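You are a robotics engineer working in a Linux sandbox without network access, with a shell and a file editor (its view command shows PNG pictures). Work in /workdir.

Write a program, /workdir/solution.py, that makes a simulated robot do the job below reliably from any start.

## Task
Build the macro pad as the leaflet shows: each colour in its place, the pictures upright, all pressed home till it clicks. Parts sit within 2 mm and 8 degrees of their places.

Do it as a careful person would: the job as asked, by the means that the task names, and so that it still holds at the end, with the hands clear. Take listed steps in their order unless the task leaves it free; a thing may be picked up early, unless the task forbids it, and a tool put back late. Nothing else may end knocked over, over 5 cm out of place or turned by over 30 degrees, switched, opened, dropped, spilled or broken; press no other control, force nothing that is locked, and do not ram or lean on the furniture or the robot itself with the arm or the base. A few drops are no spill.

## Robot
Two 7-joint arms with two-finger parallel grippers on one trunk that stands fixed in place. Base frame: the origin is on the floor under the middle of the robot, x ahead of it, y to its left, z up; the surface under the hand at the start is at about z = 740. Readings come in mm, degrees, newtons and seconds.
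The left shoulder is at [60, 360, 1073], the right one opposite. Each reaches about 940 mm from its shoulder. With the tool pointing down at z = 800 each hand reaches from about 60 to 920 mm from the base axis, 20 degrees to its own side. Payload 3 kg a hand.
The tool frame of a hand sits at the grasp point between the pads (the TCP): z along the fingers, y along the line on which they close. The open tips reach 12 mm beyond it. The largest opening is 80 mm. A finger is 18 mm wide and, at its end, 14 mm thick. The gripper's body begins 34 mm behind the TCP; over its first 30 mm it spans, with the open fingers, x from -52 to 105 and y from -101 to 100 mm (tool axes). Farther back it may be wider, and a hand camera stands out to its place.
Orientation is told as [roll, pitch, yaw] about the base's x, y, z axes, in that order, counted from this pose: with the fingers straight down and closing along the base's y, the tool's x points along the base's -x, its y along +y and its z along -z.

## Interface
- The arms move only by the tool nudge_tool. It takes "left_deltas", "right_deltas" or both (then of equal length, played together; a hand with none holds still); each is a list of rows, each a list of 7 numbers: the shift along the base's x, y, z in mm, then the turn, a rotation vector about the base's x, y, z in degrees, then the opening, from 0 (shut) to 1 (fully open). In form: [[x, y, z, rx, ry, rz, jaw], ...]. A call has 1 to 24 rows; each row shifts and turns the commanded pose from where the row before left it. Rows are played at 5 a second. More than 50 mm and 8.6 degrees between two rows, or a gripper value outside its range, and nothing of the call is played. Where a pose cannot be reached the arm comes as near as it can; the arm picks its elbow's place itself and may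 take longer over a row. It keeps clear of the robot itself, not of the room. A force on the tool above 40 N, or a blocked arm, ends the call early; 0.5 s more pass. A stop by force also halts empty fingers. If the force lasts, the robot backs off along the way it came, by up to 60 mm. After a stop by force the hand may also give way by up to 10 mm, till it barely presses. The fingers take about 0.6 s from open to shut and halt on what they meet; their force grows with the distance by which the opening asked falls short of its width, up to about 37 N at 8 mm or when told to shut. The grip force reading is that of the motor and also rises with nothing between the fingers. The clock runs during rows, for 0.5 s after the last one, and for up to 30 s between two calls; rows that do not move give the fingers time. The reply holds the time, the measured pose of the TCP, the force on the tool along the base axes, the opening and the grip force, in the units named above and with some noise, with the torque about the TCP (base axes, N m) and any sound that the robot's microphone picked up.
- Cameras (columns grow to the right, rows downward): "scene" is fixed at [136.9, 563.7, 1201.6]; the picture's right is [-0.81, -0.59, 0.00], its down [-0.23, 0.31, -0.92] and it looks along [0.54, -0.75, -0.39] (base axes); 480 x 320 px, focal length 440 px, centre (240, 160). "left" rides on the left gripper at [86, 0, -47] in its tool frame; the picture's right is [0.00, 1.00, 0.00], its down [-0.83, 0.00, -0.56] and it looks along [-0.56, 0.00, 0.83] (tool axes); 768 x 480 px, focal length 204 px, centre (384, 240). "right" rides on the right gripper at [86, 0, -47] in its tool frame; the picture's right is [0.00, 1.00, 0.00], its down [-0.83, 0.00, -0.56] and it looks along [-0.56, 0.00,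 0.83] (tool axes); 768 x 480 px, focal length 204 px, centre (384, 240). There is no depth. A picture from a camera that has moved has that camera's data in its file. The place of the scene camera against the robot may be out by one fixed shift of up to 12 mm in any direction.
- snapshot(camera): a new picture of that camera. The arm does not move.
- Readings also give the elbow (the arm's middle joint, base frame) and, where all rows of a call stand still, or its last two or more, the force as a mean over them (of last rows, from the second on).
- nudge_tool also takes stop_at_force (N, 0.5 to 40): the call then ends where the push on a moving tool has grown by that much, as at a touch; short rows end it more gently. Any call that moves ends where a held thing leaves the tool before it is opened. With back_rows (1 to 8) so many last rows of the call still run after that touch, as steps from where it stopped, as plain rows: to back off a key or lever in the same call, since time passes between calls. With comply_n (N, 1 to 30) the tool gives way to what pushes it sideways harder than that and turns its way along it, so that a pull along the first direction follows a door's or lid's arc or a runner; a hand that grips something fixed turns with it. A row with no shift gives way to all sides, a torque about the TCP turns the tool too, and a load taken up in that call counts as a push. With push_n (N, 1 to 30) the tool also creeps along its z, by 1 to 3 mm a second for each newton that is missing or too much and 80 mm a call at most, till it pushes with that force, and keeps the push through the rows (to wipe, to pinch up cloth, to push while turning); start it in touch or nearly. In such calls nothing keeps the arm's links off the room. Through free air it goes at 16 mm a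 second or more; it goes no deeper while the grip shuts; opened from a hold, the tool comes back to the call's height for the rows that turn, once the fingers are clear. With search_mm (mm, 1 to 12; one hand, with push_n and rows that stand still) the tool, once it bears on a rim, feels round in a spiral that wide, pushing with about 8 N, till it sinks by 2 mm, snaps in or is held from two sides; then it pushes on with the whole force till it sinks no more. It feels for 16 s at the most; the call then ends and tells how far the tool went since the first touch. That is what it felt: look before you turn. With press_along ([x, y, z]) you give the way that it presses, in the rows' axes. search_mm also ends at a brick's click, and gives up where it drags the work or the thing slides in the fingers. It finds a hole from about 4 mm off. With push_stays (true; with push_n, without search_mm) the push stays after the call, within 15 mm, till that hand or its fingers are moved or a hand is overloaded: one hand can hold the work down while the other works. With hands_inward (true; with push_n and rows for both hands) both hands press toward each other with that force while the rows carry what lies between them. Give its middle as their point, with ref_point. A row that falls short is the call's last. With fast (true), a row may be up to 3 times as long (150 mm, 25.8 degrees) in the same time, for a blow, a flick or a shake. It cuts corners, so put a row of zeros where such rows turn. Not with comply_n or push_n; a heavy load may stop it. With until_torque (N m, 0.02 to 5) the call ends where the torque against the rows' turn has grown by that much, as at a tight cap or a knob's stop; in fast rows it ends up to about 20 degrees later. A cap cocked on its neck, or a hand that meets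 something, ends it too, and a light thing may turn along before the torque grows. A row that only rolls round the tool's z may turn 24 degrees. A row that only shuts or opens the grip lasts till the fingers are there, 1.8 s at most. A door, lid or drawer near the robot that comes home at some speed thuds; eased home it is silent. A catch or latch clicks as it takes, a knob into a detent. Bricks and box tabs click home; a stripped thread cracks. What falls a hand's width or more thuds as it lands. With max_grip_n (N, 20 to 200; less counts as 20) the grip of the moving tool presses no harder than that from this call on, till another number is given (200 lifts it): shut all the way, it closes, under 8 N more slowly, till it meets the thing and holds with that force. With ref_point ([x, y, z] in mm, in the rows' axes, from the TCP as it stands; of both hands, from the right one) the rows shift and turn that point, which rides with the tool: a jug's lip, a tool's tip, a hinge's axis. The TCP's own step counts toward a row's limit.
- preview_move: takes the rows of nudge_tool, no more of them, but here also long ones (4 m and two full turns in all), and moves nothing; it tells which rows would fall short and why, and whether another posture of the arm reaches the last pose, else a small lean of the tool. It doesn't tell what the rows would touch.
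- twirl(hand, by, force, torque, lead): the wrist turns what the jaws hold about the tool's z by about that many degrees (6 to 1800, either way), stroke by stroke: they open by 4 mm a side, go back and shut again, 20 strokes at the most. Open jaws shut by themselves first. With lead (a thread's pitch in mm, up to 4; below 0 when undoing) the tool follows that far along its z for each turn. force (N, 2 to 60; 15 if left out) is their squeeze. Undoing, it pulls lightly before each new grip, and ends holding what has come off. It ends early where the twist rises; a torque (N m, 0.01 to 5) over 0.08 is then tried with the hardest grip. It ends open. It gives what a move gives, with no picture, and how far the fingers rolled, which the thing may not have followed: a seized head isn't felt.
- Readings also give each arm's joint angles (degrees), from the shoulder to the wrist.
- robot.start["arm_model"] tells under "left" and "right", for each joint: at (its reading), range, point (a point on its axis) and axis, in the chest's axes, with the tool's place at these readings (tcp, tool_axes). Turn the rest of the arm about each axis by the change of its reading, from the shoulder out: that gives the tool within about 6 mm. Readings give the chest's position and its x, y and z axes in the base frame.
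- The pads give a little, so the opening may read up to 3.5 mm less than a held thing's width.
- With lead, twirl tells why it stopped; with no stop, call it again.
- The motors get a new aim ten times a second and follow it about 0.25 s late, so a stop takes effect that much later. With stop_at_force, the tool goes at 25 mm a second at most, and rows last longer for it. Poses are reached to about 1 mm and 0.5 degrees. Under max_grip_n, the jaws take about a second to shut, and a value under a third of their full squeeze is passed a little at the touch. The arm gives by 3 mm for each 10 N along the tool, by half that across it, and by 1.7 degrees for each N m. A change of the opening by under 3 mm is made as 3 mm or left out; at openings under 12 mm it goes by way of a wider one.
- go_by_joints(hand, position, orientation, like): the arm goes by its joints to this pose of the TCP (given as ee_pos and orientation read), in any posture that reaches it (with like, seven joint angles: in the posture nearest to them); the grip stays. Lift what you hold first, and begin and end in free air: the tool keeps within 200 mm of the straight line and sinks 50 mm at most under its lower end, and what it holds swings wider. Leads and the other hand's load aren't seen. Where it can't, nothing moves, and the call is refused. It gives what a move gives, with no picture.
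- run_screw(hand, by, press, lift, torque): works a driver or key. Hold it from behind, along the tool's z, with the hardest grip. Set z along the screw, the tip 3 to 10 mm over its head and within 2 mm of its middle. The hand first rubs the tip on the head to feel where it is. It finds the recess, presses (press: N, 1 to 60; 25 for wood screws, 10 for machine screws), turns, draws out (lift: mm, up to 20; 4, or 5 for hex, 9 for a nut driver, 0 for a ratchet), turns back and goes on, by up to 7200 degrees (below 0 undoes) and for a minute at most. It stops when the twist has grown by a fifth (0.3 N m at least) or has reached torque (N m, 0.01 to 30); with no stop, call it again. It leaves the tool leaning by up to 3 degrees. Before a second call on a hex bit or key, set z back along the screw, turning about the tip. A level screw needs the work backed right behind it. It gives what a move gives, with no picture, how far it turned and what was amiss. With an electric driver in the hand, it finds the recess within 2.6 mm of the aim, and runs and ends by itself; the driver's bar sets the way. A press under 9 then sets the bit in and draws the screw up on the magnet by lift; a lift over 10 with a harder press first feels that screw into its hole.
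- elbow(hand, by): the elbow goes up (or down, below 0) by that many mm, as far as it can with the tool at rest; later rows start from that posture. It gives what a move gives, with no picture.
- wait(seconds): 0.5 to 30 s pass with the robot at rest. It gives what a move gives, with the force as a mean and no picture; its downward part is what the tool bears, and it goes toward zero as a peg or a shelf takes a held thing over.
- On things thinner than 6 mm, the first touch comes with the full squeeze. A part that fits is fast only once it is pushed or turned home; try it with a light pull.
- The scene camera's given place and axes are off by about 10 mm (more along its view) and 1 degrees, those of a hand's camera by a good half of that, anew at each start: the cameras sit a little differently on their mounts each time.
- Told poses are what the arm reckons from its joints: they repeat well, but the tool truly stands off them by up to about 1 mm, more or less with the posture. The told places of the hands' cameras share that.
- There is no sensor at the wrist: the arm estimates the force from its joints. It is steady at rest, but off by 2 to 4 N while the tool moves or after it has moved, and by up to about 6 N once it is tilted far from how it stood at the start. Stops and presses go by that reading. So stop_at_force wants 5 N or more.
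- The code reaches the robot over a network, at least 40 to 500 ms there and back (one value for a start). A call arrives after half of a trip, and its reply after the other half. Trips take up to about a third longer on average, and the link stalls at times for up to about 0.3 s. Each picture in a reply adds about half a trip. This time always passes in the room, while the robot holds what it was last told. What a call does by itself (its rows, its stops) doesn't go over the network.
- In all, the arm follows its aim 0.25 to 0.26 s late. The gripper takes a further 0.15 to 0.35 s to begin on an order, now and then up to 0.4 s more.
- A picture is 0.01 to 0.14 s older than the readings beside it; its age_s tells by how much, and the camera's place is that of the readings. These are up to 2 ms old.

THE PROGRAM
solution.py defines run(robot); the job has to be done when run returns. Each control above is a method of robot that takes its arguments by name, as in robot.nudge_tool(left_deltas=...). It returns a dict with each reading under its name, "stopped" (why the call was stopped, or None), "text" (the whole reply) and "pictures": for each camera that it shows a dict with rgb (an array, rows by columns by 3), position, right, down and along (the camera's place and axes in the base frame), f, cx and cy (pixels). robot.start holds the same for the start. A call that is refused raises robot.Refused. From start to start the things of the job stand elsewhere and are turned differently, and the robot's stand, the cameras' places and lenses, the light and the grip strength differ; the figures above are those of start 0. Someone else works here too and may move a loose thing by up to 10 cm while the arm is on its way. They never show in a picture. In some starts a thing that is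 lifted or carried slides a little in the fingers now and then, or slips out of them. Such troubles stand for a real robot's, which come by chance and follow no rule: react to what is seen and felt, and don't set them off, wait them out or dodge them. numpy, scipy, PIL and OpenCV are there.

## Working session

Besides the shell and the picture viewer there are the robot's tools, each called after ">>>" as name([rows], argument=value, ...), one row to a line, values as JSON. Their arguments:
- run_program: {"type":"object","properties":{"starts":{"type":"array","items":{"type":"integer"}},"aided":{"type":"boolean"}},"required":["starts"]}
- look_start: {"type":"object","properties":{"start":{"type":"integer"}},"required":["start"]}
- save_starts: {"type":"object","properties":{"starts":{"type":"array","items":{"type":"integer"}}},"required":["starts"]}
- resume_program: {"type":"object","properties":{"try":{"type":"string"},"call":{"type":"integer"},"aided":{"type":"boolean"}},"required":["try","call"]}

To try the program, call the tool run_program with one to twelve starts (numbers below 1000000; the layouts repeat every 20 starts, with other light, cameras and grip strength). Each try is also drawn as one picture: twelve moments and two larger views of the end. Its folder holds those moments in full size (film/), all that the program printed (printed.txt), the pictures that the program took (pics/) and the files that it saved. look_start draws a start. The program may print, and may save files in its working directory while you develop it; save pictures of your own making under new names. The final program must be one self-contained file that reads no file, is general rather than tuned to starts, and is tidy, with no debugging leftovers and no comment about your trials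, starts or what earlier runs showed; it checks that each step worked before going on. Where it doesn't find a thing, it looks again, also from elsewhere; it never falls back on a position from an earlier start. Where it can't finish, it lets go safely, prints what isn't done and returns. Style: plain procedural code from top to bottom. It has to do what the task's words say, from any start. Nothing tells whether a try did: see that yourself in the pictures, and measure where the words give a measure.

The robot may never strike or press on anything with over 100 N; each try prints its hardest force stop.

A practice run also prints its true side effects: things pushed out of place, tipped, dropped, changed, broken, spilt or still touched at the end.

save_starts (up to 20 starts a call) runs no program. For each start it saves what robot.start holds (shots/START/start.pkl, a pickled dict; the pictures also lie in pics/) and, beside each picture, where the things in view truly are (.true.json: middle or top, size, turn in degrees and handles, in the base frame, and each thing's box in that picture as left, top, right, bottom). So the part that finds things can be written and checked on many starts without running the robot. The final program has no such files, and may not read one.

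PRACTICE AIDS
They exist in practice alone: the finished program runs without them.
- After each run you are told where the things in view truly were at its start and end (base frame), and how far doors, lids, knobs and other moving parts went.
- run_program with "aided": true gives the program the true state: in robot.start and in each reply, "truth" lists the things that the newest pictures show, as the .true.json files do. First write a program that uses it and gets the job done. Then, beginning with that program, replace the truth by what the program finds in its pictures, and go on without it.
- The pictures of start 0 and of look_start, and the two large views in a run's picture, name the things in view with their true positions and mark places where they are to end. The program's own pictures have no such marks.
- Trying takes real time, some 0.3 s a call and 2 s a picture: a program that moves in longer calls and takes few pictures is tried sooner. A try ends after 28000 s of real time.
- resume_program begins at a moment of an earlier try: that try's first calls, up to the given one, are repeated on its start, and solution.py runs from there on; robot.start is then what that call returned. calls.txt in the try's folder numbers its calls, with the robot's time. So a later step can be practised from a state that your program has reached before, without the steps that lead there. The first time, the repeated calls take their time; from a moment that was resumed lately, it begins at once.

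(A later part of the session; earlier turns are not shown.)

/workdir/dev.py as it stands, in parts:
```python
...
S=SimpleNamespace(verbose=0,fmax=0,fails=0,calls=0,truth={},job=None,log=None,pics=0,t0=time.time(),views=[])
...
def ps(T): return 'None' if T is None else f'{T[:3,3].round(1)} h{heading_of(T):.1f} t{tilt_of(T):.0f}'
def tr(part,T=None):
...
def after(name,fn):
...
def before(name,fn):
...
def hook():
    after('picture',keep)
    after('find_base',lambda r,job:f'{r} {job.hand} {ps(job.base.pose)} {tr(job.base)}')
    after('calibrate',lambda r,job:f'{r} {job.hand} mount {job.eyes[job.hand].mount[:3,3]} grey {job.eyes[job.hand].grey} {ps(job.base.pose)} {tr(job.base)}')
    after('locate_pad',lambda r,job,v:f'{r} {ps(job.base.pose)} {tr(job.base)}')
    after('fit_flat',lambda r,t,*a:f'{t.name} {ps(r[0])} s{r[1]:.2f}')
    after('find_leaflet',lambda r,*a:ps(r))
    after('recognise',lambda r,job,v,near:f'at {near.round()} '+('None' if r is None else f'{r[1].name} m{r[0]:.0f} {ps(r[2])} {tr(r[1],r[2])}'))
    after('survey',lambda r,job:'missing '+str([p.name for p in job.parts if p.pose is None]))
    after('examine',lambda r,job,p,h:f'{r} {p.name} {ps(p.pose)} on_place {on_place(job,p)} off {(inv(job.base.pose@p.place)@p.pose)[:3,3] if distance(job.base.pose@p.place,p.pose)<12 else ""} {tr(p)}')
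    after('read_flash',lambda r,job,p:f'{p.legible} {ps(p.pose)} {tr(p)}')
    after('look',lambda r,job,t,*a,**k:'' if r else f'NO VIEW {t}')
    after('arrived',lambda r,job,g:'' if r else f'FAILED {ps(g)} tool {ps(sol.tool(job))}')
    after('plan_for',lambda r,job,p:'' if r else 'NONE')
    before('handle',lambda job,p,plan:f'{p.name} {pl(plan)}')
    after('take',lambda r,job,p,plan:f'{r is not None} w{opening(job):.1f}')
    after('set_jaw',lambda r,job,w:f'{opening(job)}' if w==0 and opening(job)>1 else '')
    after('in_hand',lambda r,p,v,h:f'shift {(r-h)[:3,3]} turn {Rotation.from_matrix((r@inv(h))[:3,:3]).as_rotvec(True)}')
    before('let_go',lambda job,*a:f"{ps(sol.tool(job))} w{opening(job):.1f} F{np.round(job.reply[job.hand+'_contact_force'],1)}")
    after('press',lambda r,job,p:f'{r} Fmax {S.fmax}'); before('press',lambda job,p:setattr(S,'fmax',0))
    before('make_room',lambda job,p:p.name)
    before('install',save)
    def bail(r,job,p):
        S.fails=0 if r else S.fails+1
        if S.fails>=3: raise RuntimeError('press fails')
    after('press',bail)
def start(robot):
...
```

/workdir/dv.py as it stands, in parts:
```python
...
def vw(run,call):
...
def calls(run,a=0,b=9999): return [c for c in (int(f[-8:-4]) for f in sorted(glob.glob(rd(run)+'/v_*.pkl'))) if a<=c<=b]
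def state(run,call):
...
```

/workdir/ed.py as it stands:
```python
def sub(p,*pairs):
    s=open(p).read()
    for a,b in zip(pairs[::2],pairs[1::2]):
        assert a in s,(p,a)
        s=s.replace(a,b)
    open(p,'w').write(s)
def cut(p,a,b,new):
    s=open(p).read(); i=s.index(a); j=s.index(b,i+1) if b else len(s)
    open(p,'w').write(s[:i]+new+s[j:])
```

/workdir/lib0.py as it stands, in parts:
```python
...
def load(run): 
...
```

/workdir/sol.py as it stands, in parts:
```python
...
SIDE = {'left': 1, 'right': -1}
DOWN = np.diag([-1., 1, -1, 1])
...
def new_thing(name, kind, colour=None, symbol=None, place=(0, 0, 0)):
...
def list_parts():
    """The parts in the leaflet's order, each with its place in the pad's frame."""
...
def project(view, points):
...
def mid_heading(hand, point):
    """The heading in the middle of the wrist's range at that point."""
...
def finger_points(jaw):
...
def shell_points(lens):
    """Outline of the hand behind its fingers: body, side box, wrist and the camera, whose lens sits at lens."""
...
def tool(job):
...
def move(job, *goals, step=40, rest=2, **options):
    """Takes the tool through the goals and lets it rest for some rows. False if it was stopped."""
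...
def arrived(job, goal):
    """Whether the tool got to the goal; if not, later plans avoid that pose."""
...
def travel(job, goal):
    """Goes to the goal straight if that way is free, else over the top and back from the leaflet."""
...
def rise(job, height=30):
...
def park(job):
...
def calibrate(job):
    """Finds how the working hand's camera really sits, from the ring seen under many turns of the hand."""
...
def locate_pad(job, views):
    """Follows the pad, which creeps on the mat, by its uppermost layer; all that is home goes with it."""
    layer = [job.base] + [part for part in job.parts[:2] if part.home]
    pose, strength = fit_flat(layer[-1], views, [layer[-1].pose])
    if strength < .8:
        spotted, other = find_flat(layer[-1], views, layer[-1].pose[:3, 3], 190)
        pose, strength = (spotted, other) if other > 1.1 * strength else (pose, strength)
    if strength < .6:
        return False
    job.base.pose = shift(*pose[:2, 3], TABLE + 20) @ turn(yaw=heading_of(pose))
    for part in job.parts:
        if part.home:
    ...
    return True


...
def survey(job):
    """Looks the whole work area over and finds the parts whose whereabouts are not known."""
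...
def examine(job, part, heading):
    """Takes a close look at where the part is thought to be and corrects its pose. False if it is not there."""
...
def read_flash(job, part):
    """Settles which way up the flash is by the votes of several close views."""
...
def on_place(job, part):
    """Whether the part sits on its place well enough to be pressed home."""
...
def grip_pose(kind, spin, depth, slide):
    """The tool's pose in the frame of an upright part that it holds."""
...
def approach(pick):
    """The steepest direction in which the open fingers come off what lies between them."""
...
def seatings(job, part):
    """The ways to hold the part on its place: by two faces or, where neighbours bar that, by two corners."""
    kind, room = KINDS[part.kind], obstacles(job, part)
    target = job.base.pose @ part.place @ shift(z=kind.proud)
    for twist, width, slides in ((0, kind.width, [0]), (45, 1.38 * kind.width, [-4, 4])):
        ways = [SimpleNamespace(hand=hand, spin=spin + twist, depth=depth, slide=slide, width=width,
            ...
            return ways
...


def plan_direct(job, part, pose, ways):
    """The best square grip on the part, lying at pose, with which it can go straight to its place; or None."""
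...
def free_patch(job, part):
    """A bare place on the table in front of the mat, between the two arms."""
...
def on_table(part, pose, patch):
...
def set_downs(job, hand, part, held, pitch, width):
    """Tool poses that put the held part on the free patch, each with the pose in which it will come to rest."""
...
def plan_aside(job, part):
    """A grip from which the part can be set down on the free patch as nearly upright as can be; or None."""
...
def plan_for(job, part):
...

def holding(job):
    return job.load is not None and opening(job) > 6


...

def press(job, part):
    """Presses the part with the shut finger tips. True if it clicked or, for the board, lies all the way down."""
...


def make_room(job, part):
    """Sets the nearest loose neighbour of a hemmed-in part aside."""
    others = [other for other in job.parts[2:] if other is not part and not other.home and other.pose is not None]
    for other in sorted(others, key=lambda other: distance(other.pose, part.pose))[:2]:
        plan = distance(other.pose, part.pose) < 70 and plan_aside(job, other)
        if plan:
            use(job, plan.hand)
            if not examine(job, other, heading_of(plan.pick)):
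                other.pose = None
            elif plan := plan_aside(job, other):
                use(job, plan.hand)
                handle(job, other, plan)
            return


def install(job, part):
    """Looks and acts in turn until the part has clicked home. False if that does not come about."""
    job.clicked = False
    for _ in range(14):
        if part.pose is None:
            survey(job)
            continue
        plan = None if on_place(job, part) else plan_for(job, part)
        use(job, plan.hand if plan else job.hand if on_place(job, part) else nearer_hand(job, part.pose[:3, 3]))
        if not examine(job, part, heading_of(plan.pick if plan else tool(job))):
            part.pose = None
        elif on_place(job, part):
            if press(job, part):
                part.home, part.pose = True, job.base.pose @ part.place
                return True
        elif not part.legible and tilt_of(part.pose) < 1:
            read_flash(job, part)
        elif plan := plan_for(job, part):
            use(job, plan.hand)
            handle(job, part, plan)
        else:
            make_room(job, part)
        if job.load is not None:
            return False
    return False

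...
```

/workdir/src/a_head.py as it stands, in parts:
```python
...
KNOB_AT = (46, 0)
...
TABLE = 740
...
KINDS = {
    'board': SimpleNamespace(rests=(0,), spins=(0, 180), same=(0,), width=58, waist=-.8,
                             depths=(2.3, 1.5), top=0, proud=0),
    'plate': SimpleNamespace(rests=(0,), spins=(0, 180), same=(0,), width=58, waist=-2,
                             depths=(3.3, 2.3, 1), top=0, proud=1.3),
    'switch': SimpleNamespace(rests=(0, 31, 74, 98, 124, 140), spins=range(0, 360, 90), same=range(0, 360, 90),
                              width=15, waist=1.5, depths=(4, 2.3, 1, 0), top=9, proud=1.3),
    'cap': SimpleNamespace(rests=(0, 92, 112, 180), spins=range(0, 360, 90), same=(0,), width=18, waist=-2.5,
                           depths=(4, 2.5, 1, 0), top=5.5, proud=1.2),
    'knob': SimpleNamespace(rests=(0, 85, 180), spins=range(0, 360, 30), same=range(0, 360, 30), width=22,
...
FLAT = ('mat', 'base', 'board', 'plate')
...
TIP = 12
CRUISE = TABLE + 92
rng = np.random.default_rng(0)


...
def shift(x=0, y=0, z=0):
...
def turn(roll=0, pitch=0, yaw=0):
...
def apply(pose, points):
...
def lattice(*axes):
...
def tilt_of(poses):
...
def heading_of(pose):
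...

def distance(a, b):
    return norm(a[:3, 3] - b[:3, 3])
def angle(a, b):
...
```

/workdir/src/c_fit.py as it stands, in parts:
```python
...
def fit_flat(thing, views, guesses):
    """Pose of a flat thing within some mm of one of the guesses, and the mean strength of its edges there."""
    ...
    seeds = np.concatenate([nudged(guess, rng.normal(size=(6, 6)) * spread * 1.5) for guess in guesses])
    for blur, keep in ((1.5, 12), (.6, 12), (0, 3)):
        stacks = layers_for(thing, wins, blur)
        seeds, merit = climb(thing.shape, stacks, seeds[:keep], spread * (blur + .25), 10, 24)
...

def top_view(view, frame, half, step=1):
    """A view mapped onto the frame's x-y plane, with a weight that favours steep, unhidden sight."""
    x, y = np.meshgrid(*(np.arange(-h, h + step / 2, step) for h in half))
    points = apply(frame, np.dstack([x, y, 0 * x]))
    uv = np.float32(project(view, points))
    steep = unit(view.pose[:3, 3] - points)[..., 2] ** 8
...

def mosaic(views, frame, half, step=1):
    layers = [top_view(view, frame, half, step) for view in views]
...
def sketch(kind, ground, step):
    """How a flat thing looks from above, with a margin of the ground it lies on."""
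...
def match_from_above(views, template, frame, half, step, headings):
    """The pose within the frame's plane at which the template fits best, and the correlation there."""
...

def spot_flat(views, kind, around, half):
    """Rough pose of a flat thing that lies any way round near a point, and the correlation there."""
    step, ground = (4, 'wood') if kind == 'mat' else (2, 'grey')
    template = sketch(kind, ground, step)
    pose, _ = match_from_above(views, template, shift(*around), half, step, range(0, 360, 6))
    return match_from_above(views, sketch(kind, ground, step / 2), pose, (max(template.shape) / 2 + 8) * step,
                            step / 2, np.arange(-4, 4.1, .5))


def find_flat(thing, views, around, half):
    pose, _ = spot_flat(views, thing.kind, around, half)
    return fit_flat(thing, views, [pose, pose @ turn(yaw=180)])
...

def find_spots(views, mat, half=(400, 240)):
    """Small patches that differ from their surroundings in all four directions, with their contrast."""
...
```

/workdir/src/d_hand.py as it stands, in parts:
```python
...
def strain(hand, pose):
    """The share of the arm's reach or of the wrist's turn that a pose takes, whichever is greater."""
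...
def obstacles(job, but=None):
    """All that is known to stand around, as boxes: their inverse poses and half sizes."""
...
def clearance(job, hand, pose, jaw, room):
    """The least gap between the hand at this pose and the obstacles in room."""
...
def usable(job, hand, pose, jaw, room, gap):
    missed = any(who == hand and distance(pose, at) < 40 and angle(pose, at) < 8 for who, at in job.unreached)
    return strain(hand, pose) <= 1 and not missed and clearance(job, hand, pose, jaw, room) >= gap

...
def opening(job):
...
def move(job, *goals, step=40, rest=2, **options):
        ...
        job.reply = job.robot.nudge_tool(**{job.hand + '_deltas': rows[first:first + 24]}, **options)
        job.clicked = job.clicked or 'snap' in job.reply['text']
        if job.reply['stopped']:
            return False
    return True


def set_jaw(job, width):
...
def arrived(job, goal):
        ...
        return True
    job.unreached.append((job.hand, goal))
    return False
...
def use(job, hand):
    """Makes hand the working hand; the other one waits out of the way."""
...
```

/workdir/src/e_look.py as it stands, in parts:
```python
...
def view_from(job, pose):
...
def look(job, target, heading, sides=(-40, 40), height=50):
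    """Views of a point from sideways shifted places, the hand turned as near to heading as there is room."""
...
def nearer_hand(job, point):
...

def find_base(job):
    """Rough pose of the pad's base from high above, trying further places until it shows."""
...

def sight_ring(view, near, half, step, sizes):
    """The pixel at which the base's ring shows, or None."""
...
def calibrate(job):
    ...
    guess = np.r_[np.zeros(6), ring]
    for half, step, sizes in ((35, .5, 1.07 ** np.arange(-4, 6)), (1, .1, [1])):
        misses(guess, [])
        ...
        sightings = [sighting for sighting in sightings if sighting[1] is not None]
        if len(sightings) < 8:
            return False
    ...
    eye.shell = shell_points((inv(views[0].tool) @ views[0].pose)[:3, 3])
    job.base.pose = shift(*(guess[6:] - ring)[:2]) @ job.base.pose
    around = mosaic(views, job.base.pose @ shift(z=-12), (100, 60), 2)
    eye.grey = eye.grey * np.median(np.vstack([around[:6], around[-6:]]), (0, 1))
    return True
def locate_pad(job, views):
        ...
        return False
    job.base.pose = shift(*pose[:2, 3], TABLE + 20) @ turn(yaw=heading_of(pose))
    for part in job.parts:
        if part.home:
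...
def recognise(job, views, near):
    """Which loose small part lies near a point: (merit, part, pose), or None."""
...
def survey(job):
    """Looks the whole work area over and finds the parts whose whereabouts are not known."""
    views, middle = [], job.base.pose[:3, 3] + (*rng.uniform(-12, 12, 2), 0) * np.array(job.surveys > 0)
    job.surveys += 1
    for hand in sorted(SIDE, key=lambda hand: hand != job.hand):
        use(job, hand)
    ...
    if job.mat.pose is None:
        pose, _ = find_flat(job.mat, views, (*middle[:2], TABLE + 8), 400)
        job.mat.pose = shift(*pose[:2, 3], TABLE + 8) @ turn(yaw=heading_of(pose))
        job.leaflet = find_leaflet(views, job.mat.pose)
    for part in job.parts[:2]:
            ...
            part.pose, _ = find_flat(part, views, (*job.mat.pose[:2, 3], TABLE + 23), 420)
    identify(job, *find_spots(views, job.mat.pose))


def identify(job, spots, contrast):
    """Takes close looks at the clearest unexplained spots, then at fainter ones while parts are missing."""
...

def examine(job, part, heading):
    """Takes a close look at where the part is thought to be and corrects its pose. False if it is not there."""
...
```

View /tmp/a.png

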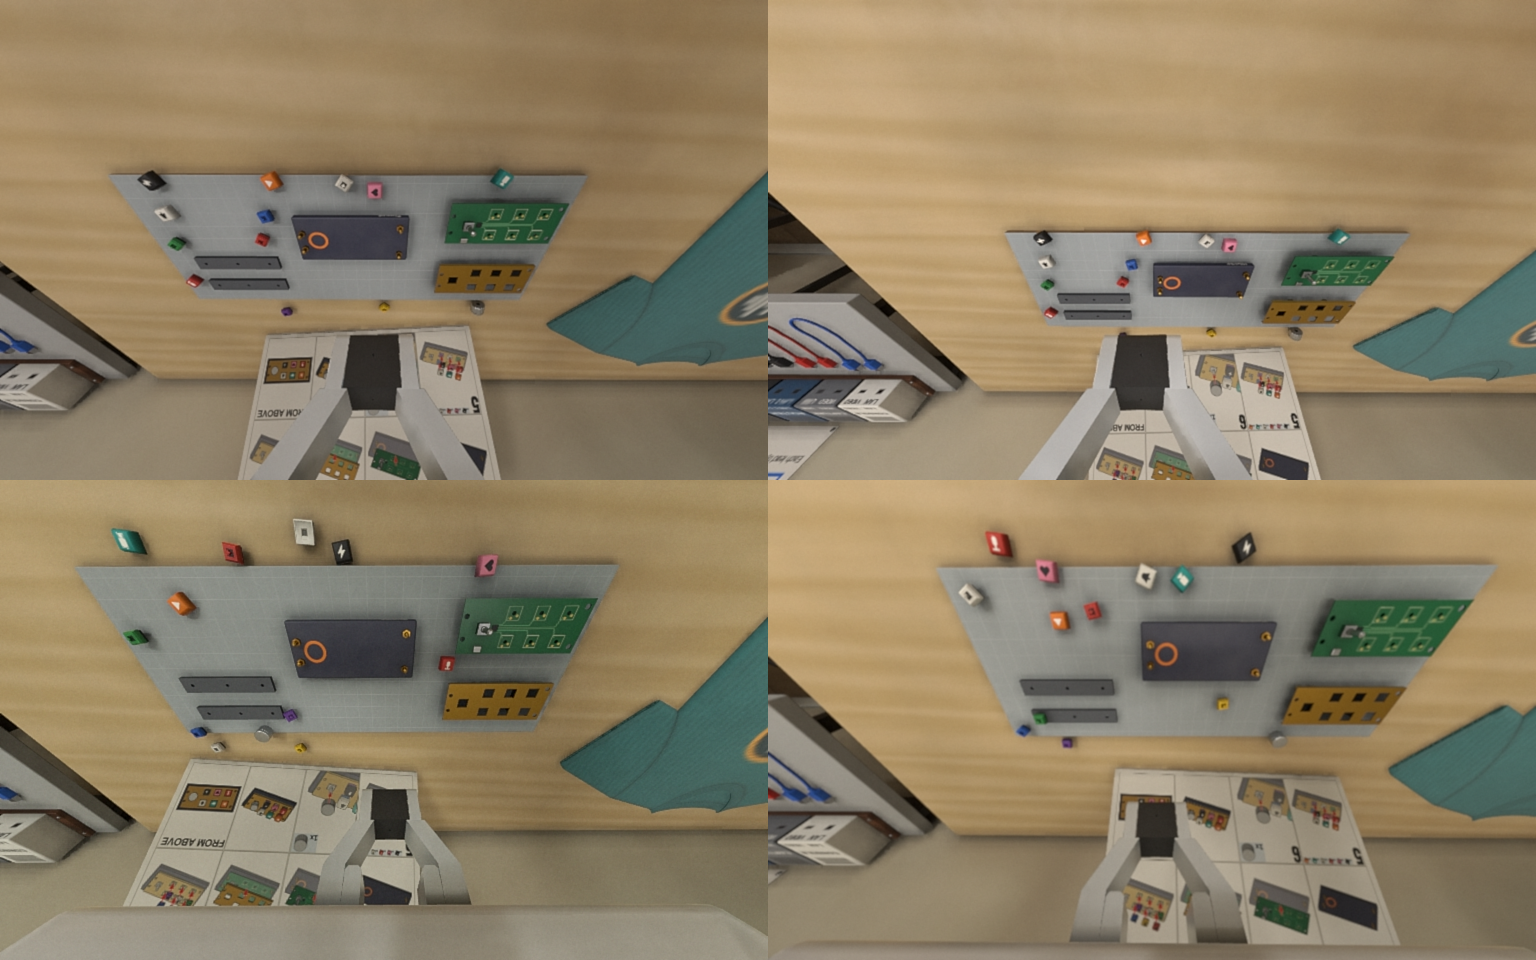

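```bash
cd /workdir && cat > t21.py <<'E'
from dv import *
for run,c in (('020_start42',5),('020_start47',5),('014',5)):
    v=vw(run,c); T=inv(v.tool)@v.pose
    print(run,T[:3,3],T[:3,2].round(2).tolist(),v.focal,v.jaw,v.tool[:3,3],project(v,apply(v.tool,[(0,0,12)])))
import pickle
for s in range(20):
    st=pickle.load(open(f'shots/{s}/start.pkl','rb'))
    o=[]
    for h in SIDE:
        p=st['pictures'][h]; T=shift(*st[h+'_ee_pos'])@turn(*st[h+'_orientation'])@DOWN
        o.append(f"{apply(inv(T),p['position'])} f{p['f']:.0f}")
    print(s,*o)
E
python3 t21.py
```

```text
020_start42 [ 85.7  -0.8 -47.3] [-0.56, 0.0, 0.83] 203.7 0.0 [599.8 -39.4 960.5] [[384.9 318.1]]
020_start47 [ 86.5  -0.2 -47. ] [-0.56, -0.0, 0.83] 203.7 0.0 [599.9 -39.7 960.2] [[384.1 319.9]]
014 [ 85.1  -0.5 -47.2] [-0.56, 0.0, 0.83] 203.7 0.0 [599.8 -40.1 960.2] [[384.6 317.2]]
0 [ 87.2  -0.8 -47.2] f204 [ 85.7  -0.5 -47. ] f204
1 [ 84.1  -0.7 -46.9] f204 [ 85.3   0.8 -46.9] f204
2 [ 85.2   1.4 -46.9] f204 [ 86.2  -0.5 -47.2] f204
3 [ 86.3   1.3 -46.9] f204 [ 86.3   0.2 -47.2] f204
4 [ 84.2  -0.5 -47.2] f204 [ 85.9   0.4 -46.9] f204
5 [ 85.5   1.3 -47.2] f204 [ 86.3   0.1 -46.8] f204
6 [ 86.8  -2.1 -47.1] f204 [ 84.9  -0.2 -46.9] f204
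7 [ 86.    1.7 -47.1] f204 [ 86.4  -0.5 -47. ] f204
8 [ 84.7   1.1 -47. ] f204 [ 86.2   0.4 -47. ] f204
9 [ 85.7  -1.7 -47. ] f204 [ 85.3   0.2 -47. ] f204
10 [ 83.6   0.4 -47.2] f204 [ 86.2   0.6 -46.8] f204
11 [ 85.4   2.3 -46.7] f204 [ 86.2  -0.1 -46.9] f204
12 [ 85.9   2.  -46.6] f204 [ 86.8  -0.2 -47.1] f204
13 [ 87.4   0.1 -47.3] f204 [ 85.9  -0.4 -47. ] f204
14 [ 87.5  -1.  -46.7] f204 [ 85.5  -0.3 -46.7] f204
15 [ 85.2  -1.2 -47.1] f204 [ 85.6   0.4 -47.2] f204
16 [ 85.7   1.9 -46.9] f204 [ 86.7  -0.2 -46.6] f204
17 [ 84.9  -1.4 -47.2] f204 [ 85.4   0.  -47. ] f204
18 [ 87.9   0.2 -46.7] f204 [ 85.7  -0.4 -46.9] f204
19 [ 83.9  -0.5 -47. ] f204 [ 85.7   0.7 -46.6] f204
```

```bash
cd /workdir && grep -h "calibrate" runs/*/log.txt | cut -c1-110; cat > t21.py <<'E'
from dv import *
import pickle
ims=[]
for s in range(20):
    st=pickle.load(open(f'shots/{s}/start.pkl','rb'))
    for h in SIDE: ims.append(cv2.resize(st['pictures'][h]['rgb'][250:],None,fx=.3,fy=.3,interpolation=cv2.INTER_AREA))
cv2.imwrite('/tmp/a.png',np.vstack([np.hstack(ims[i:i+5]) for i in range(0,40,5)])[...,::-1])
E
python3 t21.py
```

```text
  25    42 calibrate True right mount [-1.3 -5.2 -1.3] grey [116.2 115.4 107.4] [580.3  19.7 760. ] h-90.0 t0 
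  47    77 calibrate True left mount [-5.   2.5  6.7] grey [95.4 96.1 91.9] [579.7  19.5 760. ] h-90.0 t0 | er
  25    38 calibrate True right mount [-2.4 -2.5 -8. ] grey [116.6 119.6 112.2] [579.6 -80.1 760. ] h-90.0 t0 
  47    71 calibrate True left mount [ 1.4 -2.1  1.9] grey [113.6 120.  113.9] [579.9 -80.8 760. ] h-90.0 t0 |
```

View /tmp/a.png

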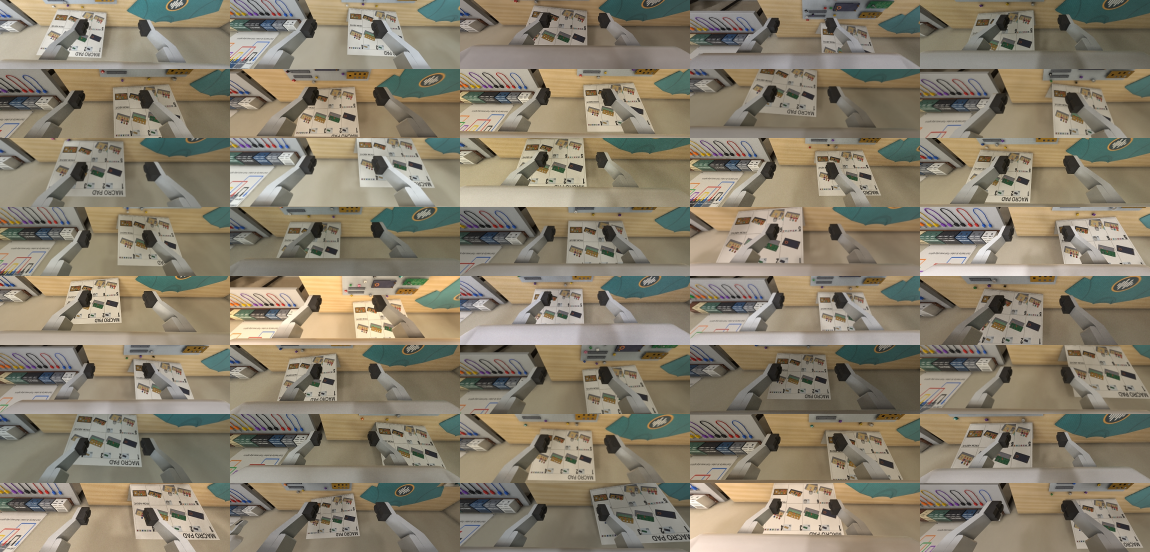

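```bash
cd /workdir && cat > e1.py <<'E'
from ed import *
sub('src/a_head.py',"depths=(4, 2.3, 1, 0), top=9","depths=(4, 2.6, 1.5), top=9",
    "depths=(4, 2.5, 1, 0), top=5.5","depths=(4, 2.5, 1.5, .7, 0), top=5.5")
# ---- fitting
sub('src/c_fit.py',"for blur, keep in ((1.5, 12), (.6, 12), (0, 3)):\n        stacks","for blur, keep in ((1.5, None), (.6, 12), (0, 3)):\n        stacks")
cut('src/c_fit.py','def spot_flat','def find_flat','''def spot_flat(views, kind, around, half):
    """Rough pose of a flat thing that lies any way round near a point, and the correlation there."""
    step, ground = (4, 'wood') if kind == 'mat' else (2, 'grey')
    rough, fine = sketch(kind, ground, step), sketch(kind, ground, step / 2)
    pose, _ = match_from_above(views, rough, shift(*around), half, step, range(0, 360, 6))
    matches = [match_from_above(views, fine, shift(z=z) @ pose, (max(rough.shape) / 2 + 16) * step, step / 2,
                                np.arange(-12, 12.1, 1)) for z in ((0,) if kind == 'mat' else (-12, 0, 12, 24))]
    return max(matches, key=lambda match: match[1])


''')
cut('src/c_fit.py','def find_spots',None,'''def oddness(views, mat, half=(400, 240)):
    """Points all over the work area, and how much each differs from its surroundings in all four directions."""
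    frame = mat @ shift(z=5)
    total, weights = 0, 1e-4
    for view in views:
        image, weight = top_view(view, frame, half, 2)
        image = cv2.GaussianBlur(np.log(image + .15), (0, 0), .6)
        contrast = np.min([np.median([norm(image - np.roll(image, way * n, axis), axis=2) for n in (10, 14, 18)], 0)
                           for way in (1, -1) for axis in (0, 1)], 0)
        total, weights = total + weight * contrast.clip(0, .6), weights + weight
    return plane_points(frame, half, 2)[10:-10, 10:-10], (total / weights)[10:-10, 10:-10]


''')
sub('src/c_fit.py','''def top_view(view, frame, half, step=1):
    """A view mapped onto the frame's x-y plane, with a weight that favours steep, unhidden sight."""
    x, y = np.meshgrid(*(np.arange(-h, h + step / 2, step) for h in half))
    points = apply(frame, np.dstack([x, y, 0 * x]))
''','''def plane_points(frame, half, step):
    x, y = np.meshgrid(*(np.arange(-h, h + step / 2, step) for h in half))
    return apply(frame, np.dstack([x, y, 0 * x]))


def top_view(view, frame, half, step):
    """A view mapped onto the frame's x-y plane, with a weight that favours steep, unhidden sight."""
    points = plane_points(frame, half, step)
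''',"def mosaic(views, frame, half, step=1):","def mosaic(views, frame, half, step):")
# ---- hand
sub('src/d_hand.py','''    missed = any(who == hand and distance(pose, at) < 40 and angle(pose, at) < 8 for who, at in job.unreached)
    return strain(hand, pose) <= 1 and not missed and clearance(job, hand, pose, jaw, room) >= gap''',
'''    failed = any(who == hand and distance(pose, at) < near and angle(pose, at) < 8 for who, at, near in job.failures)
    return strain(hand, pose) <= 1 and not failed and clearance(job, hand, pose, jaw, room) >= gap''',
"job.unreached.append((job.hand, goal))","job.failures.append((job.hand, goal, 40))",
'''        job.clicked = job.clicked or 'snap' in job.reply['text']
''','''        job.clicked = job.clicked or 'snap' in job.reply['text']
        if job.load is not None and opening(job) < 1.5:
            job.hints.append(np.r_[tool(job)[:2, 3], TABLE + 25])
            job.load.pose, job.load = None, None
''')
# ---- looking
cut('src/e_look.py','def find_base','def sight_ring','''def find_base(job, x, y):
    """Rough pose of the pad's base, seen from high above a point. False if it does not show."""
    job.base.pose = None
    set_jaw(job, 0)
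    view = view_from(job, shift(x, y * SIDE[job.hand], TABLE + 220) @ DOWN)
    pose, fit = spot_flat([view], 'base', (x + 40, 0, TABLE + 20), 330)
    if fit > .42:
        job.base.pose = level(pose, TABLE + 20)
    return fit > .42


''')
sub('src/a_head.py','def distance(a, b):','''def level(pose, height):
    return shift(*pose[:2, 3], height) @ turn(yaw=heading_of(pose))


def distance(a, b):''')
sub('src/e_look.py',"for half, step, sizes in ((35, .5, 1.07 ** np.arange(-4, 6)), (1, .1, [1])):",
 "for half, step, sizes in ((50, .5, 1.07 ** np.arange(-5, 7)), (10, .5, (.93, 1, 1.07)), (1, .1, [1])):",
 "if len(sightings) < 8:","if len(sightings) < 7:",
 '''    job.base.pose = shift(*(guess[6:] - ring)[:2]) @ job.base.pose
    around = mosaic(views, job.base.pose @ shift(z=-12), (100, 60), 2)
''','''    guesses = [shift(*guess[6:]) @ turn(yaw=heading_of(job.base.pose) + off) @ inv(shift(*KNOB_AT))
               for off in range(-15, 16, 5)]
    job.base.pose = level(fit_flat(job.base, views, guesses)[0], TABLE + 20)
    around = mosaic(views, job.base.pose @ shift(z=-12), (100, 60), 2)
''',"    job.base.pose = shift(*pose[:2, 3], TABLE + 20) @ turn(yaw=heading_of(pose))\n","    job.base.pose = level(pose, TABLE + 20)\n",
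'''        pose, _ = find_flat(job.mat, views, (*middle[:2], TABLE + 8), 400)
        job.mat.pose = shift(*pose[:2, 3], TABLE + 8) @ turn(yaw=heading_of(pose))
''','''        job.mat.pose = level(find_flat(job.mat, views, (*middle[:2], TABLE + 8), 400)[0], TABLE + 8)
''',"    identify(job, *find_spots(views, job.mat.pose))","    identify(job, *oddness(views, job.mat.pose))",
'''    views, middle = [], job.base.pose[:3, 3] + (*rng.uniform(-12, 12, 2), 0) * np.array(job.surveys > 0)
    job.surveys += 1
''','''    views, middle = [], job.base.pose[:2, 3] + rng.uniform(-12, 12, 2) * (job.mat.pose is not None)
''',"(*middle[:2], TABLE + 8)","(*middle, TABLE + 8)")
cut('src/e_look.py','def identify','def examine','''def suspects(job, points, contrast):
    """Where to look closely, and whether that is a must: clear unexplained spots, then ever less likely places."""
    frames, halves = obstacles(job)
    raised = np.c_[points.reshape(-1, 3) + (0, 0, 7), np.ones(contrast.size)].T
    gaps = np.array([(np.abs(frame[:3] @ raised) - half[:, None]).max(0) for frame, half in zip(frames, halves)])
    weight = np.where(gaps[1] < 12, 0, np.where(gaps[2:].min(0) < 3, 1 / 3, 1)).reshape(contrast.shape)
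    seen = []
    for _ in range(40):
        known = seen + [part.pose[:3, 3] for part in job.parts[2:] if part.pose is not None]
        for at in known:
            contrast = contrast * (norm(points[..., :2] - at[:2], axis=2) > 15)
        rest = gaussian_filter(contrast, 2.2) * weight
        clear = points[(rest == maximum_filter(rest, 13)) & (rest > .22)]
        if len(clear):
            seen.append(min(clear, key=lambda at: -at[1] * SIDE[job.hand] + .3 * norm(at - tool(job)[:3, 3])))
        elif job.hints:
            seen.append(job.hints.pop())
        elif rest.max() > .06 and len(known) < 36:
            seen.append(points.reshape(-1, 3)[rest.argmax()])
        else:
            break
        yield seen[-1], len(clear) > 0
    for at in lattice(range(-60, 61, 30), (-15, 15), [15]):
        yield apply(job.base.pose, at), False


def identify(job, points, contrast):
    """Forgets the loose parts that no longer show where they were, then takes close looks until all are known."""
    loose = [part for part in job.parts[2:] if not part.home]
    smooth = gaussian_filter(contrast, 2.2)
    for part in loose:
        if part.pose is not None and not (smooth[norm(points[..., :2] - part.pose[:2, 3], axis=2) < 6] > .06).any():
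            part.pose = None
    best = {part.name: 0 if part.pose is None else np.inf for part in loose}
    for spot, clear in suspects(job, points, contrast):
        if min(best.values(), default=np.inf) > (np.inf if clear else 330):
            break
        use(job, nearer_hand(job, spot))
        views = look(job, spot, 180)
        found = views and recognise(job, views, spot)
        if found and found[0] > best[found[1].name]:
            best[found[1].name], part, part.pose = found
            part.legible = part.symbol != 'flash'
    job.hints = []


''')
E
python3 e1.py; sed -n '/^def identify/,/^def examine/p' src/e_look.py | head -5
```

```text
def identify(job, points, contrast):
    """Forgets the loose parts that no longer show where they were, then takes close looks until all are known."""
    loose = [part for part in job.parts[2:] if not part.home]
    smooth = gaussian_filter(contrast, 2.2)
    for part in loose:
```

```bash
cd /workdir && cat > e1.py <<'E'
from ed import *
cut('src/e_look.py','def suspects','def identify','''def suspects(job, points, contrast):
    """Places for close looks, and whether something surely lies there: first the clear unexplained spots,
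    then where something fell, then faint spots, and last the top of the pad."""
    frames, halves = obstacles(job)
    raised = np.c_[points.reshape(-1, 3) + (0, 0, 7), np.ones(contrast.size)].T
    gaps = np.array([(np.abs(frame[:3] @ raised) - half[:, None]).max(0) for frame, half in zip(frames, halves)])
    weight = np.where(gaps[1] < 12, 0, np.where(gaps[2:].min(0) < 3, 1 / 3, 1)).reshape(contrast.shape)
    seen, faint = [], 0
    while faint < 10 and len(seen) < 45:
        for at in seen + [part.pose[:3, 3] for part in job.parts[2:] if part.pose is not None]:
            contrast = contrast * (norm(points[..., :2] - at[:2], axis=2) > 15)
        rest = gaussian_filter(contrast, 2.2) * weight
        clear = points[(rest == maximum_filter(rest, 13)) & (rest > .22)]
        if len(clear):
            seen.append(max(clear, key=lambda at: at[1] * SIDE[job.hand]))
        elif job.falls:
            seen.append(job.falls.pop())
        else:
            seen.append(points.reshape(-1, 3)[rest.argmax()])
            faint += 1
        yield seen[-1], len(clear) > 0
    for at in lattice(range(-60, 61, 30), (-15, 15), [15]):
        yield apply(job.base.pose, at), False


''')
sub('src/e_look.py',"        if min(best.values(), default=np.inf) > (np.inf if clear else 330):","        if not clear and all(merit > 330 for merit in best.values()):",
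 "    job.hints = []\n","    job.falls = []\n")
sub('src/d_hand.py','job.hints.append','job.falls.append')
cut('src/g_work.py','def holding','def press','''def firm(job):
    """Whether the part is still between the fingers as it was taken."""
    return job.load is not None and abs(opening(job) - job.grip) < 1.5


def let_go(job, pose, play):
    """Opens the fingers a little; the part, if still held, is then expected at pose."""
    if job.load is not None:
        job.load.pose, job.load = pose, None
        set_jaw(job, min(round(opening(job) + play), 80))


def take(job, part, plan):
    """Grips and lifts the part. Returns its pose in the tool's frame, or None."""
    above, near = (shift(*approach(plan.pick) * back) @ plan.pick for back in (30, 8))
    job.jaws[job.hand] = plan.jaw
    travel(job, above)
    if not arrived(job, above):
        return None
    if move(job, near, step=4, stop_at_force=8) and move(job, plan.pick, step=3, stop_at_force=8):
        error = (inv(tool(job)) @ plan.pick)[:3, 3]
        set_jaw(job, 0)
        if abs(opening(job) + 1 - plan.way.width) < 3 if plan.way else opening(job) > 6:
            job.load, job.grip = part, opening(job)
            rise(job, 40)
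            return shift(*error * (1, 0, 1)) @ plan.held
        set_jaw(job, plan.jaw)
    elif part.kind not in FLAT:
        part.pose = None
    if part.kind not in FLAT:
        job.failures.append((job.hand, plan.pick, 6))
    move(job, above, step=6)
    return None


def set_aside(job, part, held, pitch):
    """Puts the held part on the free patch, if possible turned so that it can go straight to its place."""
    ways, patch = seatings(job, part), free_patch(job, part)
    options = next(filter(None, (list(set_downs(job, job.hand, part, held, option, opening(job)))
                                 for option in (pitch, 0, 15, -15, 30, -30))), [])
    plans = [plan_direct(job, part, lying, ways) for _, lying in options]
    options = [options[k] for k in np.argsort([plan.cost if plan else 99 for plan in plans], kind='stable')]
    plain = shift(*patch, TABLE + TIP + 2) @ turn(yaw=mid_heading(job.hand, patch)) @ DOWN
    for pose, lying in options[:3] + [(plain, on_table(part, plain @ held, patch))]:
        travel(job, shift(z=30) @ pose)
        if job.load is None:
            return
        if arrived(job, shift(z=30) @ pose):
            break
    if move(job, shift(z=6) @ pose, step=4, stop_at_force=7):
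        move(job, pose, step=1.5, stop_at_force=7)
    let_go(job, lying, 8)
    rise(job)


def put_back(job, plan):
    """Lays the held board or plate down where it was taken."""
    travel(job, shift(z=30) @ plan.pick)
    if job.load is not None:
        move(job, plan.pick, step=2, stop_at_force=7)
        let_go(job, plan.pick @ plan.held, 8)
        rise(job)


def put_in_place(job, part, plan, held):
    """Lowers the held part onto its place and lets go if it sinks as it should."""
    kind, way = KINDS[part.kind], plan.way
    target = job.base.pose @ part.place @ shift(z=kind.proud)
    goal = target @ grip_pose(part.kind, way.spin, way.depth, way.slide) @ plan.held @ inv(held)
    travel(job, shift(z=30) @ goal)
    if not (firm(job) and arrived(job, shift(z=30) @ goal)):
        return
    job.clicked = False
    if move(job, shift(z=15) @ goal, step=4, stop_at_force=7) and firm(job):
        move(job, shift(z=-.6) @ goal, step=2, stop_at_force=7)
    if firm(job) and tool(job)[2, 3] < goal[2, 3] + 2:
        let_go(job, job.base.pose @ part.place, 5.5)
    rise(job, 35)


def handle(job, part, plan):
    """Carries out a plan; the part ends on its place, on the free patch, where it was, or where it fell."""
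    flat = part.kind in FLAT
    if flat and not locate_pad(job, look(job, job.base.pose[:3, 3], heading_of(plan.way.pose), height=62)):
        return
    held = take(job, part, plan)
    if firm(job) and plan.way:
        target = (job.base.pose @ part.place)[:3, 3]
        if (flat or locate_pad(job, look(job, target, heading_of(plan.way.pose)))) and firm(job):
            put_in_place(job, part, plan, held)
    if job.load is not None and flat:
        put_back(job, plan)
    elif job.load is not None:
        set_aside(job, part, held, plan.pitch)


''')
cut('src/g_work.py','def make_room',None,'''def make_room(job, part):
    """Sets the nearest loose neighbour of a hemmed-in part aside."""
    others = [other for other in job.parts[2:] if other is not part and not other.home and other.pose is not None]
    for other in sorted(others, key=lambda other: distance(other.pose, part.pose))[:2]:
        plan = distance(other.pose, part.pose) < 70 and plan_aside(job, other)
        if plan:
            use(job, plan.hand)
            if not examine(job, other, heading_of(plan.pick)):
                other.pose = None
            elif plan := plan_aside(job, other):
                use(job, plan.hand)
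                handle(job, other, plan)
            return


def install(job, part):
    """Looks and acts in turn until the part has clicked home. False if that does not come about."""
    job.clicked, surveys = False, 0
    for _ in range(24):
        if part.pose is None:
            if surveys == 6:
                break
            surveys += 1
            survey(job)
            continue
        plan = None if on_place(job, part) else plan_for(job, part)
        use(job, plan.hand if plan else job.hand if on_place(job, part) else nearer_hand(job, part.pose[:3, 3]))
        if not examine(job, part, heading_of(plan.pick if plan else tool(job))):
            part.pose = None
        elif on_place(job, part):
            if press(job, part):
                part.home, part.pose = True, job.base.pose @ part.place
                return True
        elif not part.legible and tilt_of(part.pose) < 1:
            read_flash(job, part)
        elif plan := plan_for(job, part):
            use(job, plan.hand)
            handle(job, part, plan)
        elif job.failures:
            job.failures = []
        else:
            make_room(job, part)
    return False


def prepare(job):
    """Calibrates both hand cameras and finds the kit. False if the pad's base is nowhere to be seen."""
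    for hand in ('right', 'left'):
        use(job, hand)
        if job.base.pose is not None and calibrate(job):
            continue
        if not any(find_base(job, x, y) and calibrate(job) for x, y in LOOKOUTS):
            return False
    for _ in range(2):
        if any(part.pose is None for part in job.parts):
            survey(job)
    return True


def withdraw(job):
    """Sets down whatever is still held and takes the working hand clear."""
    if job.load is not None:
        move(job, shift(z=TABLE + TIP + 2 - tool(job)[2, 3]) @ tool(job), step=4, stop_at_force=7)
        let_go(job, None, 8)
        rise(job)
    park(job)


def new_job(robot):
    eyes = {hand: SimpleNamespace(offset=np.eye(4), mount=np.eye(4), grey=np.full(3, 128.),
                                  shell=shell_points((86, 0, -47))) for hand in SIDE}
    return SimpleNamespace(robot=robot, reply=robot.start, hand='left', jaws={hand: 0 for hand in SIDE}, eyes=eyes,
                           load=None, grip=0, clicked=False, failures=[], falls=[], leaflet=None,
                           mat=new_thing('mat', 'mat'), base=new_thing('base', 'base'), parts=list_parts())


def run(robot):
    job = new_job(robot)
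    try:
        if prepare(job):
            for part in job.parts:
                if not part.home and not install(job, part):
                    break
    except robot.Refused as refusal:
        print('The robot refused a move:', refusal)
    withdraw(job)
    missing = [part.name for part in job.parts if not part.home]
    print('Not done: ' + ', '.join(missing) if missing else 'The macro pad is built, with every part pressed home.')
''')
sub('src/a_head.py',"CRUISE = TABLE + 92\n","CRUISE = TABLE + 92\nLOOKOUTS = (600, 40), (520, 160), (560, -100), (450, 40)\n")
sub('src/e_look.py','''    layer = [job.base] + [part for part in job.parts[:2] if part.home]
''','''    if not views:
        return False
    layer = [job.base] + [part for part in job.parts[:2] if part.home]
''')
sub('src/f_plan.py',"shift(z=kind.proud)\n    for twist","shift(z=kind.proud - .5)\n    for twist")
sub('dev.py',"after('find_base',lambda r,job:","after('find_base',lambda r,job,*a:",
"    after('in_hand',lambda r,p,v,h:f'shift {(r-h)[:3,3]} turn {Rotation.from_matrix((r@inv(h))[:3,:3]).as_rotvec(True)}')\n",
"""    def inhand(job,p,plan,held):
        if p.kind in FLAT: job.robot.snapshot(camera=job.hand)
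        S.goalz=(job.base.pose@p.place@shift(z=KINDS[p.kind].proud)@inv(held))[2,3]
        return tr(p,sol.tool(job)@held) or '-'
    before('put_in_place',inhand)
    after('put_in_place',lambda r,job,p,*a:'NOT-SEATED' if job.load is not None else '')
    before('survey',lambda job:'start')
""",
"""    before('let_go',lambda job,*a:f"{ps(sol.tool(job))} w""","""    before('let_go',lambda job,*a:f"dz {sol.tool(job)[2,3]-getattr(S,'goalz',0):.1f} {ps(sol.tool(job))} w""")
sub('L',"    elif t.startswith('read_flash')","""    elif t.startswith('put_in_place'):
        e=re.search(r'err \\[(.*?)\\] yaw (\\S+) tilt (\\d+)',t)
        if 'NOT' in t: out.append(f' NOT-SEATED@{c}')
        elif e and (max(abs(float(x)) for x in e[1].split())>1.5 or int(e[3])>3): out.append(f' HELD[{e[1]}]t{e[3]}')
    elif t.startswith('survey start'): pass
    elif t.startswith('read_flash')""")
E
python3 e1.py; sh build.sh; python3 -c "import sol"; cat > t21.py <<'E'
from dv import *
import sol,time
for run,cs in (('020_start42',[5,7,9,11]),('020_start47',[5]),('014',[5])):
  for c in cs:
    v=vw(run,c); x=v.tool[0,3]; t=time.time()
    pose,fit=spot_flat([v],'base',(x+40,0,TABLE+20),330); print(run,c,f'{pose[:3,3]} h{heading_of(pose):.0f} f{fit:.2f}',time.time()-t)
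E
python3 t21.py; grep -n "survey\|calibrate" runs/020_start47/log.txt runs/014_start14/log.txt | cut -c1-140; ls runs/020_start47/state*
```

```text
020_start42 5 [666.5 -81.6 784. ] h-89 f0.74 1.9952600002288818
020_start42 7 [665.1 -83.8 784. ] h-89 f0.61 1.1335093975067139
020_start42 9 [664.8 -77.4 784. ] h-89 f0.64 1.140474557876587
020_start42 11 [685.4 -84.7 772. ] h-91 f0.56 1.1759188175201416
020_start47 5 [582.9 -76.  760. ] h-90 f0.87 1.2027122974395752
014 5 [584.8  21.  772. ] h-90 f0.85 1.1965579986572266
runs/020_start47/log.txt:2:  25    38 calibrate True right mount [-2.4 -2.5 -8. ] grey [116.6 119.6 112.2] [579.6 -80.1 760. ] h-90.0 t0 | e
runs/020_start47/log.txt:3:  47    71 calibrate True left mount [ 1.4 -2.1  1.9] grey [113.6 120.  113.9] [579.9 -80.8 760. ] h-90.0 t0 | er
runs/020_start47/log.txt:24: 146   236 survey missing []
runs/020_start47/log.txt:98: 381   607 survey missing ['yellow switch']
runs/020_start47/log.txt:104: 433   687 survey missing []
runs/020_start47/log.txt:139: 554   894 survey missing []
runs/020_start47/log.txt:175: 707  1150 survey missing ['black flash keycap']
runs/014_start14/log.txt:2:  25    42 calibrate True right mount [-1.3 -5.2 -1.3] grey [116.2 115.4 107.4] [580.3  19.7 760. ] h-90.0 t0 | e
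runs/014_start14/log.txt:3:  47    77 calibrate True left mount [-5.   2.5  6.7] grey [95.4 96.1 91.9] [579.7  19.5 760. ] h-90.0 t0 | err [
runs/014_start14/log.txt:23: 137   266 survey missing []
runs/020_start47/state_146.pkl
runs/020_start47/state_181.pkl
runs/020_start47/state_219.pkl
runs/020_start47/state_252.pkl
runs/020_start47/state_285.pkl
runs/020_start47/state_502.pkl
runs/020_start47/state_773.pkl
```

```bash
cd /workdir && cat > t22.py <<'E'
from dv import *
import sol,time
def go(run,st,a,b,forget):
    job=state(run,st); job.falls=[]; job.failures=[]; job.hand='left'
    job.reply={'left_ee_pos':[500,200,900],'left_orientation':[0,0,0]}
    cs=calls(run,a,b)[:12]; views=[vw(run,c) for c in cs]
    for v in views:
        for points in (*finger_points(0), lattice((-26, 26), (-105, 105), (-30, -50))):
            cv2.fillConvexPoly(v.free, cv2.convexHull(np.int32(project(v, apply(v.tool, points)))), 0)
        v.free = cv2.erode(v.free, np.ones((21, 21)))
    t=time.time(); pts,con=oddness(views,job.mat.pose)
    true={p.name:p.pose for p in job.parts[2:] if not p.home and p.pose is not None}
    for p in job.parts[2:]:
        if not p.home: p.pose=None
    for k,(at,clear) in enumerate(suspects(job,pts,con)):
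        n=min(true,key=lambda n:norm(true[n][:2,3]-at[:2])); d=norm(true[n][:2,3]-at[:2])
        if d<18:
            next(p for p in job.parts if p.name==n).pose=true[n]
        print(at[:2].round(),'C' if clear else 'f',n[:10] if d<30 else '',round(d) if d<30 else '',end=' | ')
        if k>24: break
    print('\n',cs,time.time()-t)
    return np.uint8(np.clip(con/.6,0,1)*255)
a=go('020_start47',146,48,100,1); b=go('014',137,48,100,1); c=go('020_start47',773,631,666,1)
cv2.imwrite('/tmp/a.png',np.hstack([a,b,c]))
E
python3 t22.py
```

```text
[782. 300.] C   | [758. 300.] C   | [635. 188.] C   | [503.  63.] C pink heart 7 | [597.  38.] C red microp 3 | [805.   2.] C   | [485. -93.] C black flas 8 | [ 485. -117.] C white bell 15 | [ 675. -184.] C purple swi 1 | [ 745. -186.] C yellow swi 3 | [ 485. -193.] C red switch 1 | [ 707. -236.] C volume kno 4 | [ 533. -266.] C orange pla 4 | [ 481. -299.] C teal camer 7 | [ 479. -327.] C   | [ 707. -336.] C blue switc 1 | [ 563. -336.] C green swit 1 | [ 743. -330.] f white swit 2 | [647.  40.] f   | [673.  40.] f   | [521.  46.] f pink heart 29 | [527. 192.] f   | [665. 188.] f   | [ 487. -157.] f   | [509. 205.] f   | [774. 284.] f   | 
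 [50, 52, 54, 56, 58, 60, 66, 68, 70, 72, 74, 76] 1.5661044120788574
[782. 400.] C   | [758. 400.] C   | [805. 296.] C   | [715. 154.] C volume kno 2 | [649.  54.] C yellow swi 1 | [487.  52.] C black flas 7 | [493.  32.] C black flas 20 | [509. -16.] C teal camer 5 | [503. -48.] C white bell 2 | [ 535. -106.] C red switch 1 | [ 503. -144.] C pink heart 6 | [ 547. -146.] C orange pla 3 | [ 727. -186.] C purple swi 2 | [ 479. -200.] C red microp 7 | [ 677. -206.] C green swit 4 | [ 527. -228.] C white swit 9 | [ 699. -242.] C blue switc 2 | [523. 290.] f   | [619. 154.] f   | [527. 142.] f   | [633. 288.] f   | [625. -94.] f   | [775. 384.] f   | [ 489. -176.] f red microp 21 | [ 625. -224.] f   | [705. 284.] f   | 
 [50, 52, 54, 56, 58, 60, 65, 67, 69, 71, 73, 75] 1.7592823505401611
[782. 300.] C   | [758. 300.] C   | [653. 152.] C   | [557. 152.] C   | [653.  92.] C   | [555.  92.] C   | [501.  63.] C pink heart 5 | [597.  36.] C red microp 4 | [385. -87.] C   | [ 485. -113.] C white bell 16 | [489. -95.] C   | [ 553. -160.] C   | [ 485. -191.] C red switch 3 | [ 709. -236.] C volume kno 2 | [ 531. -262.] C orange pla 6 | [ 479. -283.] C teal camer 14 | [ 565. -334.] C green swit 4 | [807.   6.] f   | [619.  -2.] f   | [401. -95.] f   | [ 723. -218.] f volume kno 21 | [577.  88.] f   | [ 481. -135.] f white bell 20 | [507. 205.] f   | [675.  88.] f   | [ 593. -160.] f   | 
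 [631, 633, 636, 638, 640, 642, 644, 646, 652, 654, 656, 658] 1.7783520221710205
```

View /tmp/a.png

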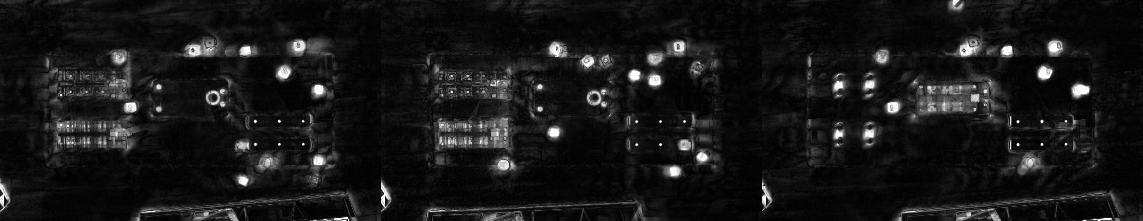

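```bash
cd /workdir && python3 - <<'E'
import json,glob,pickle,cv2,numpy as np
names={}
for s in range(20):
    for f in glob.glob(f'shots/{s}/pics/*.true.json'):
        t=json.load(open(f)); t=t if isinstance(t,list) else t.get('things',t)
        for o in t:
            if not any(k in o['name'] for k in ('switch','keycap','knob','board','base')): names.setdefault(o['name'],{})[s]=([round(x) for x in o.get('centre',o.get('top',[0,0,0]))],o.get('size'))
for n,v in names.items(): print(n,len(v),list(v.items())[:4])
ims=[pickle.load(open(f'shots/{s}/start.pkl','rb'))['pictures']['scene']['rgb'] for s in (1,2,7,11,12,17)]
cv2.imwrite('/tmp/a.png',np.vstack([np.hstack(ims[:3]),np.hstack(ims[3:])])[...,::-1])
E
```

```text
(no output)
```

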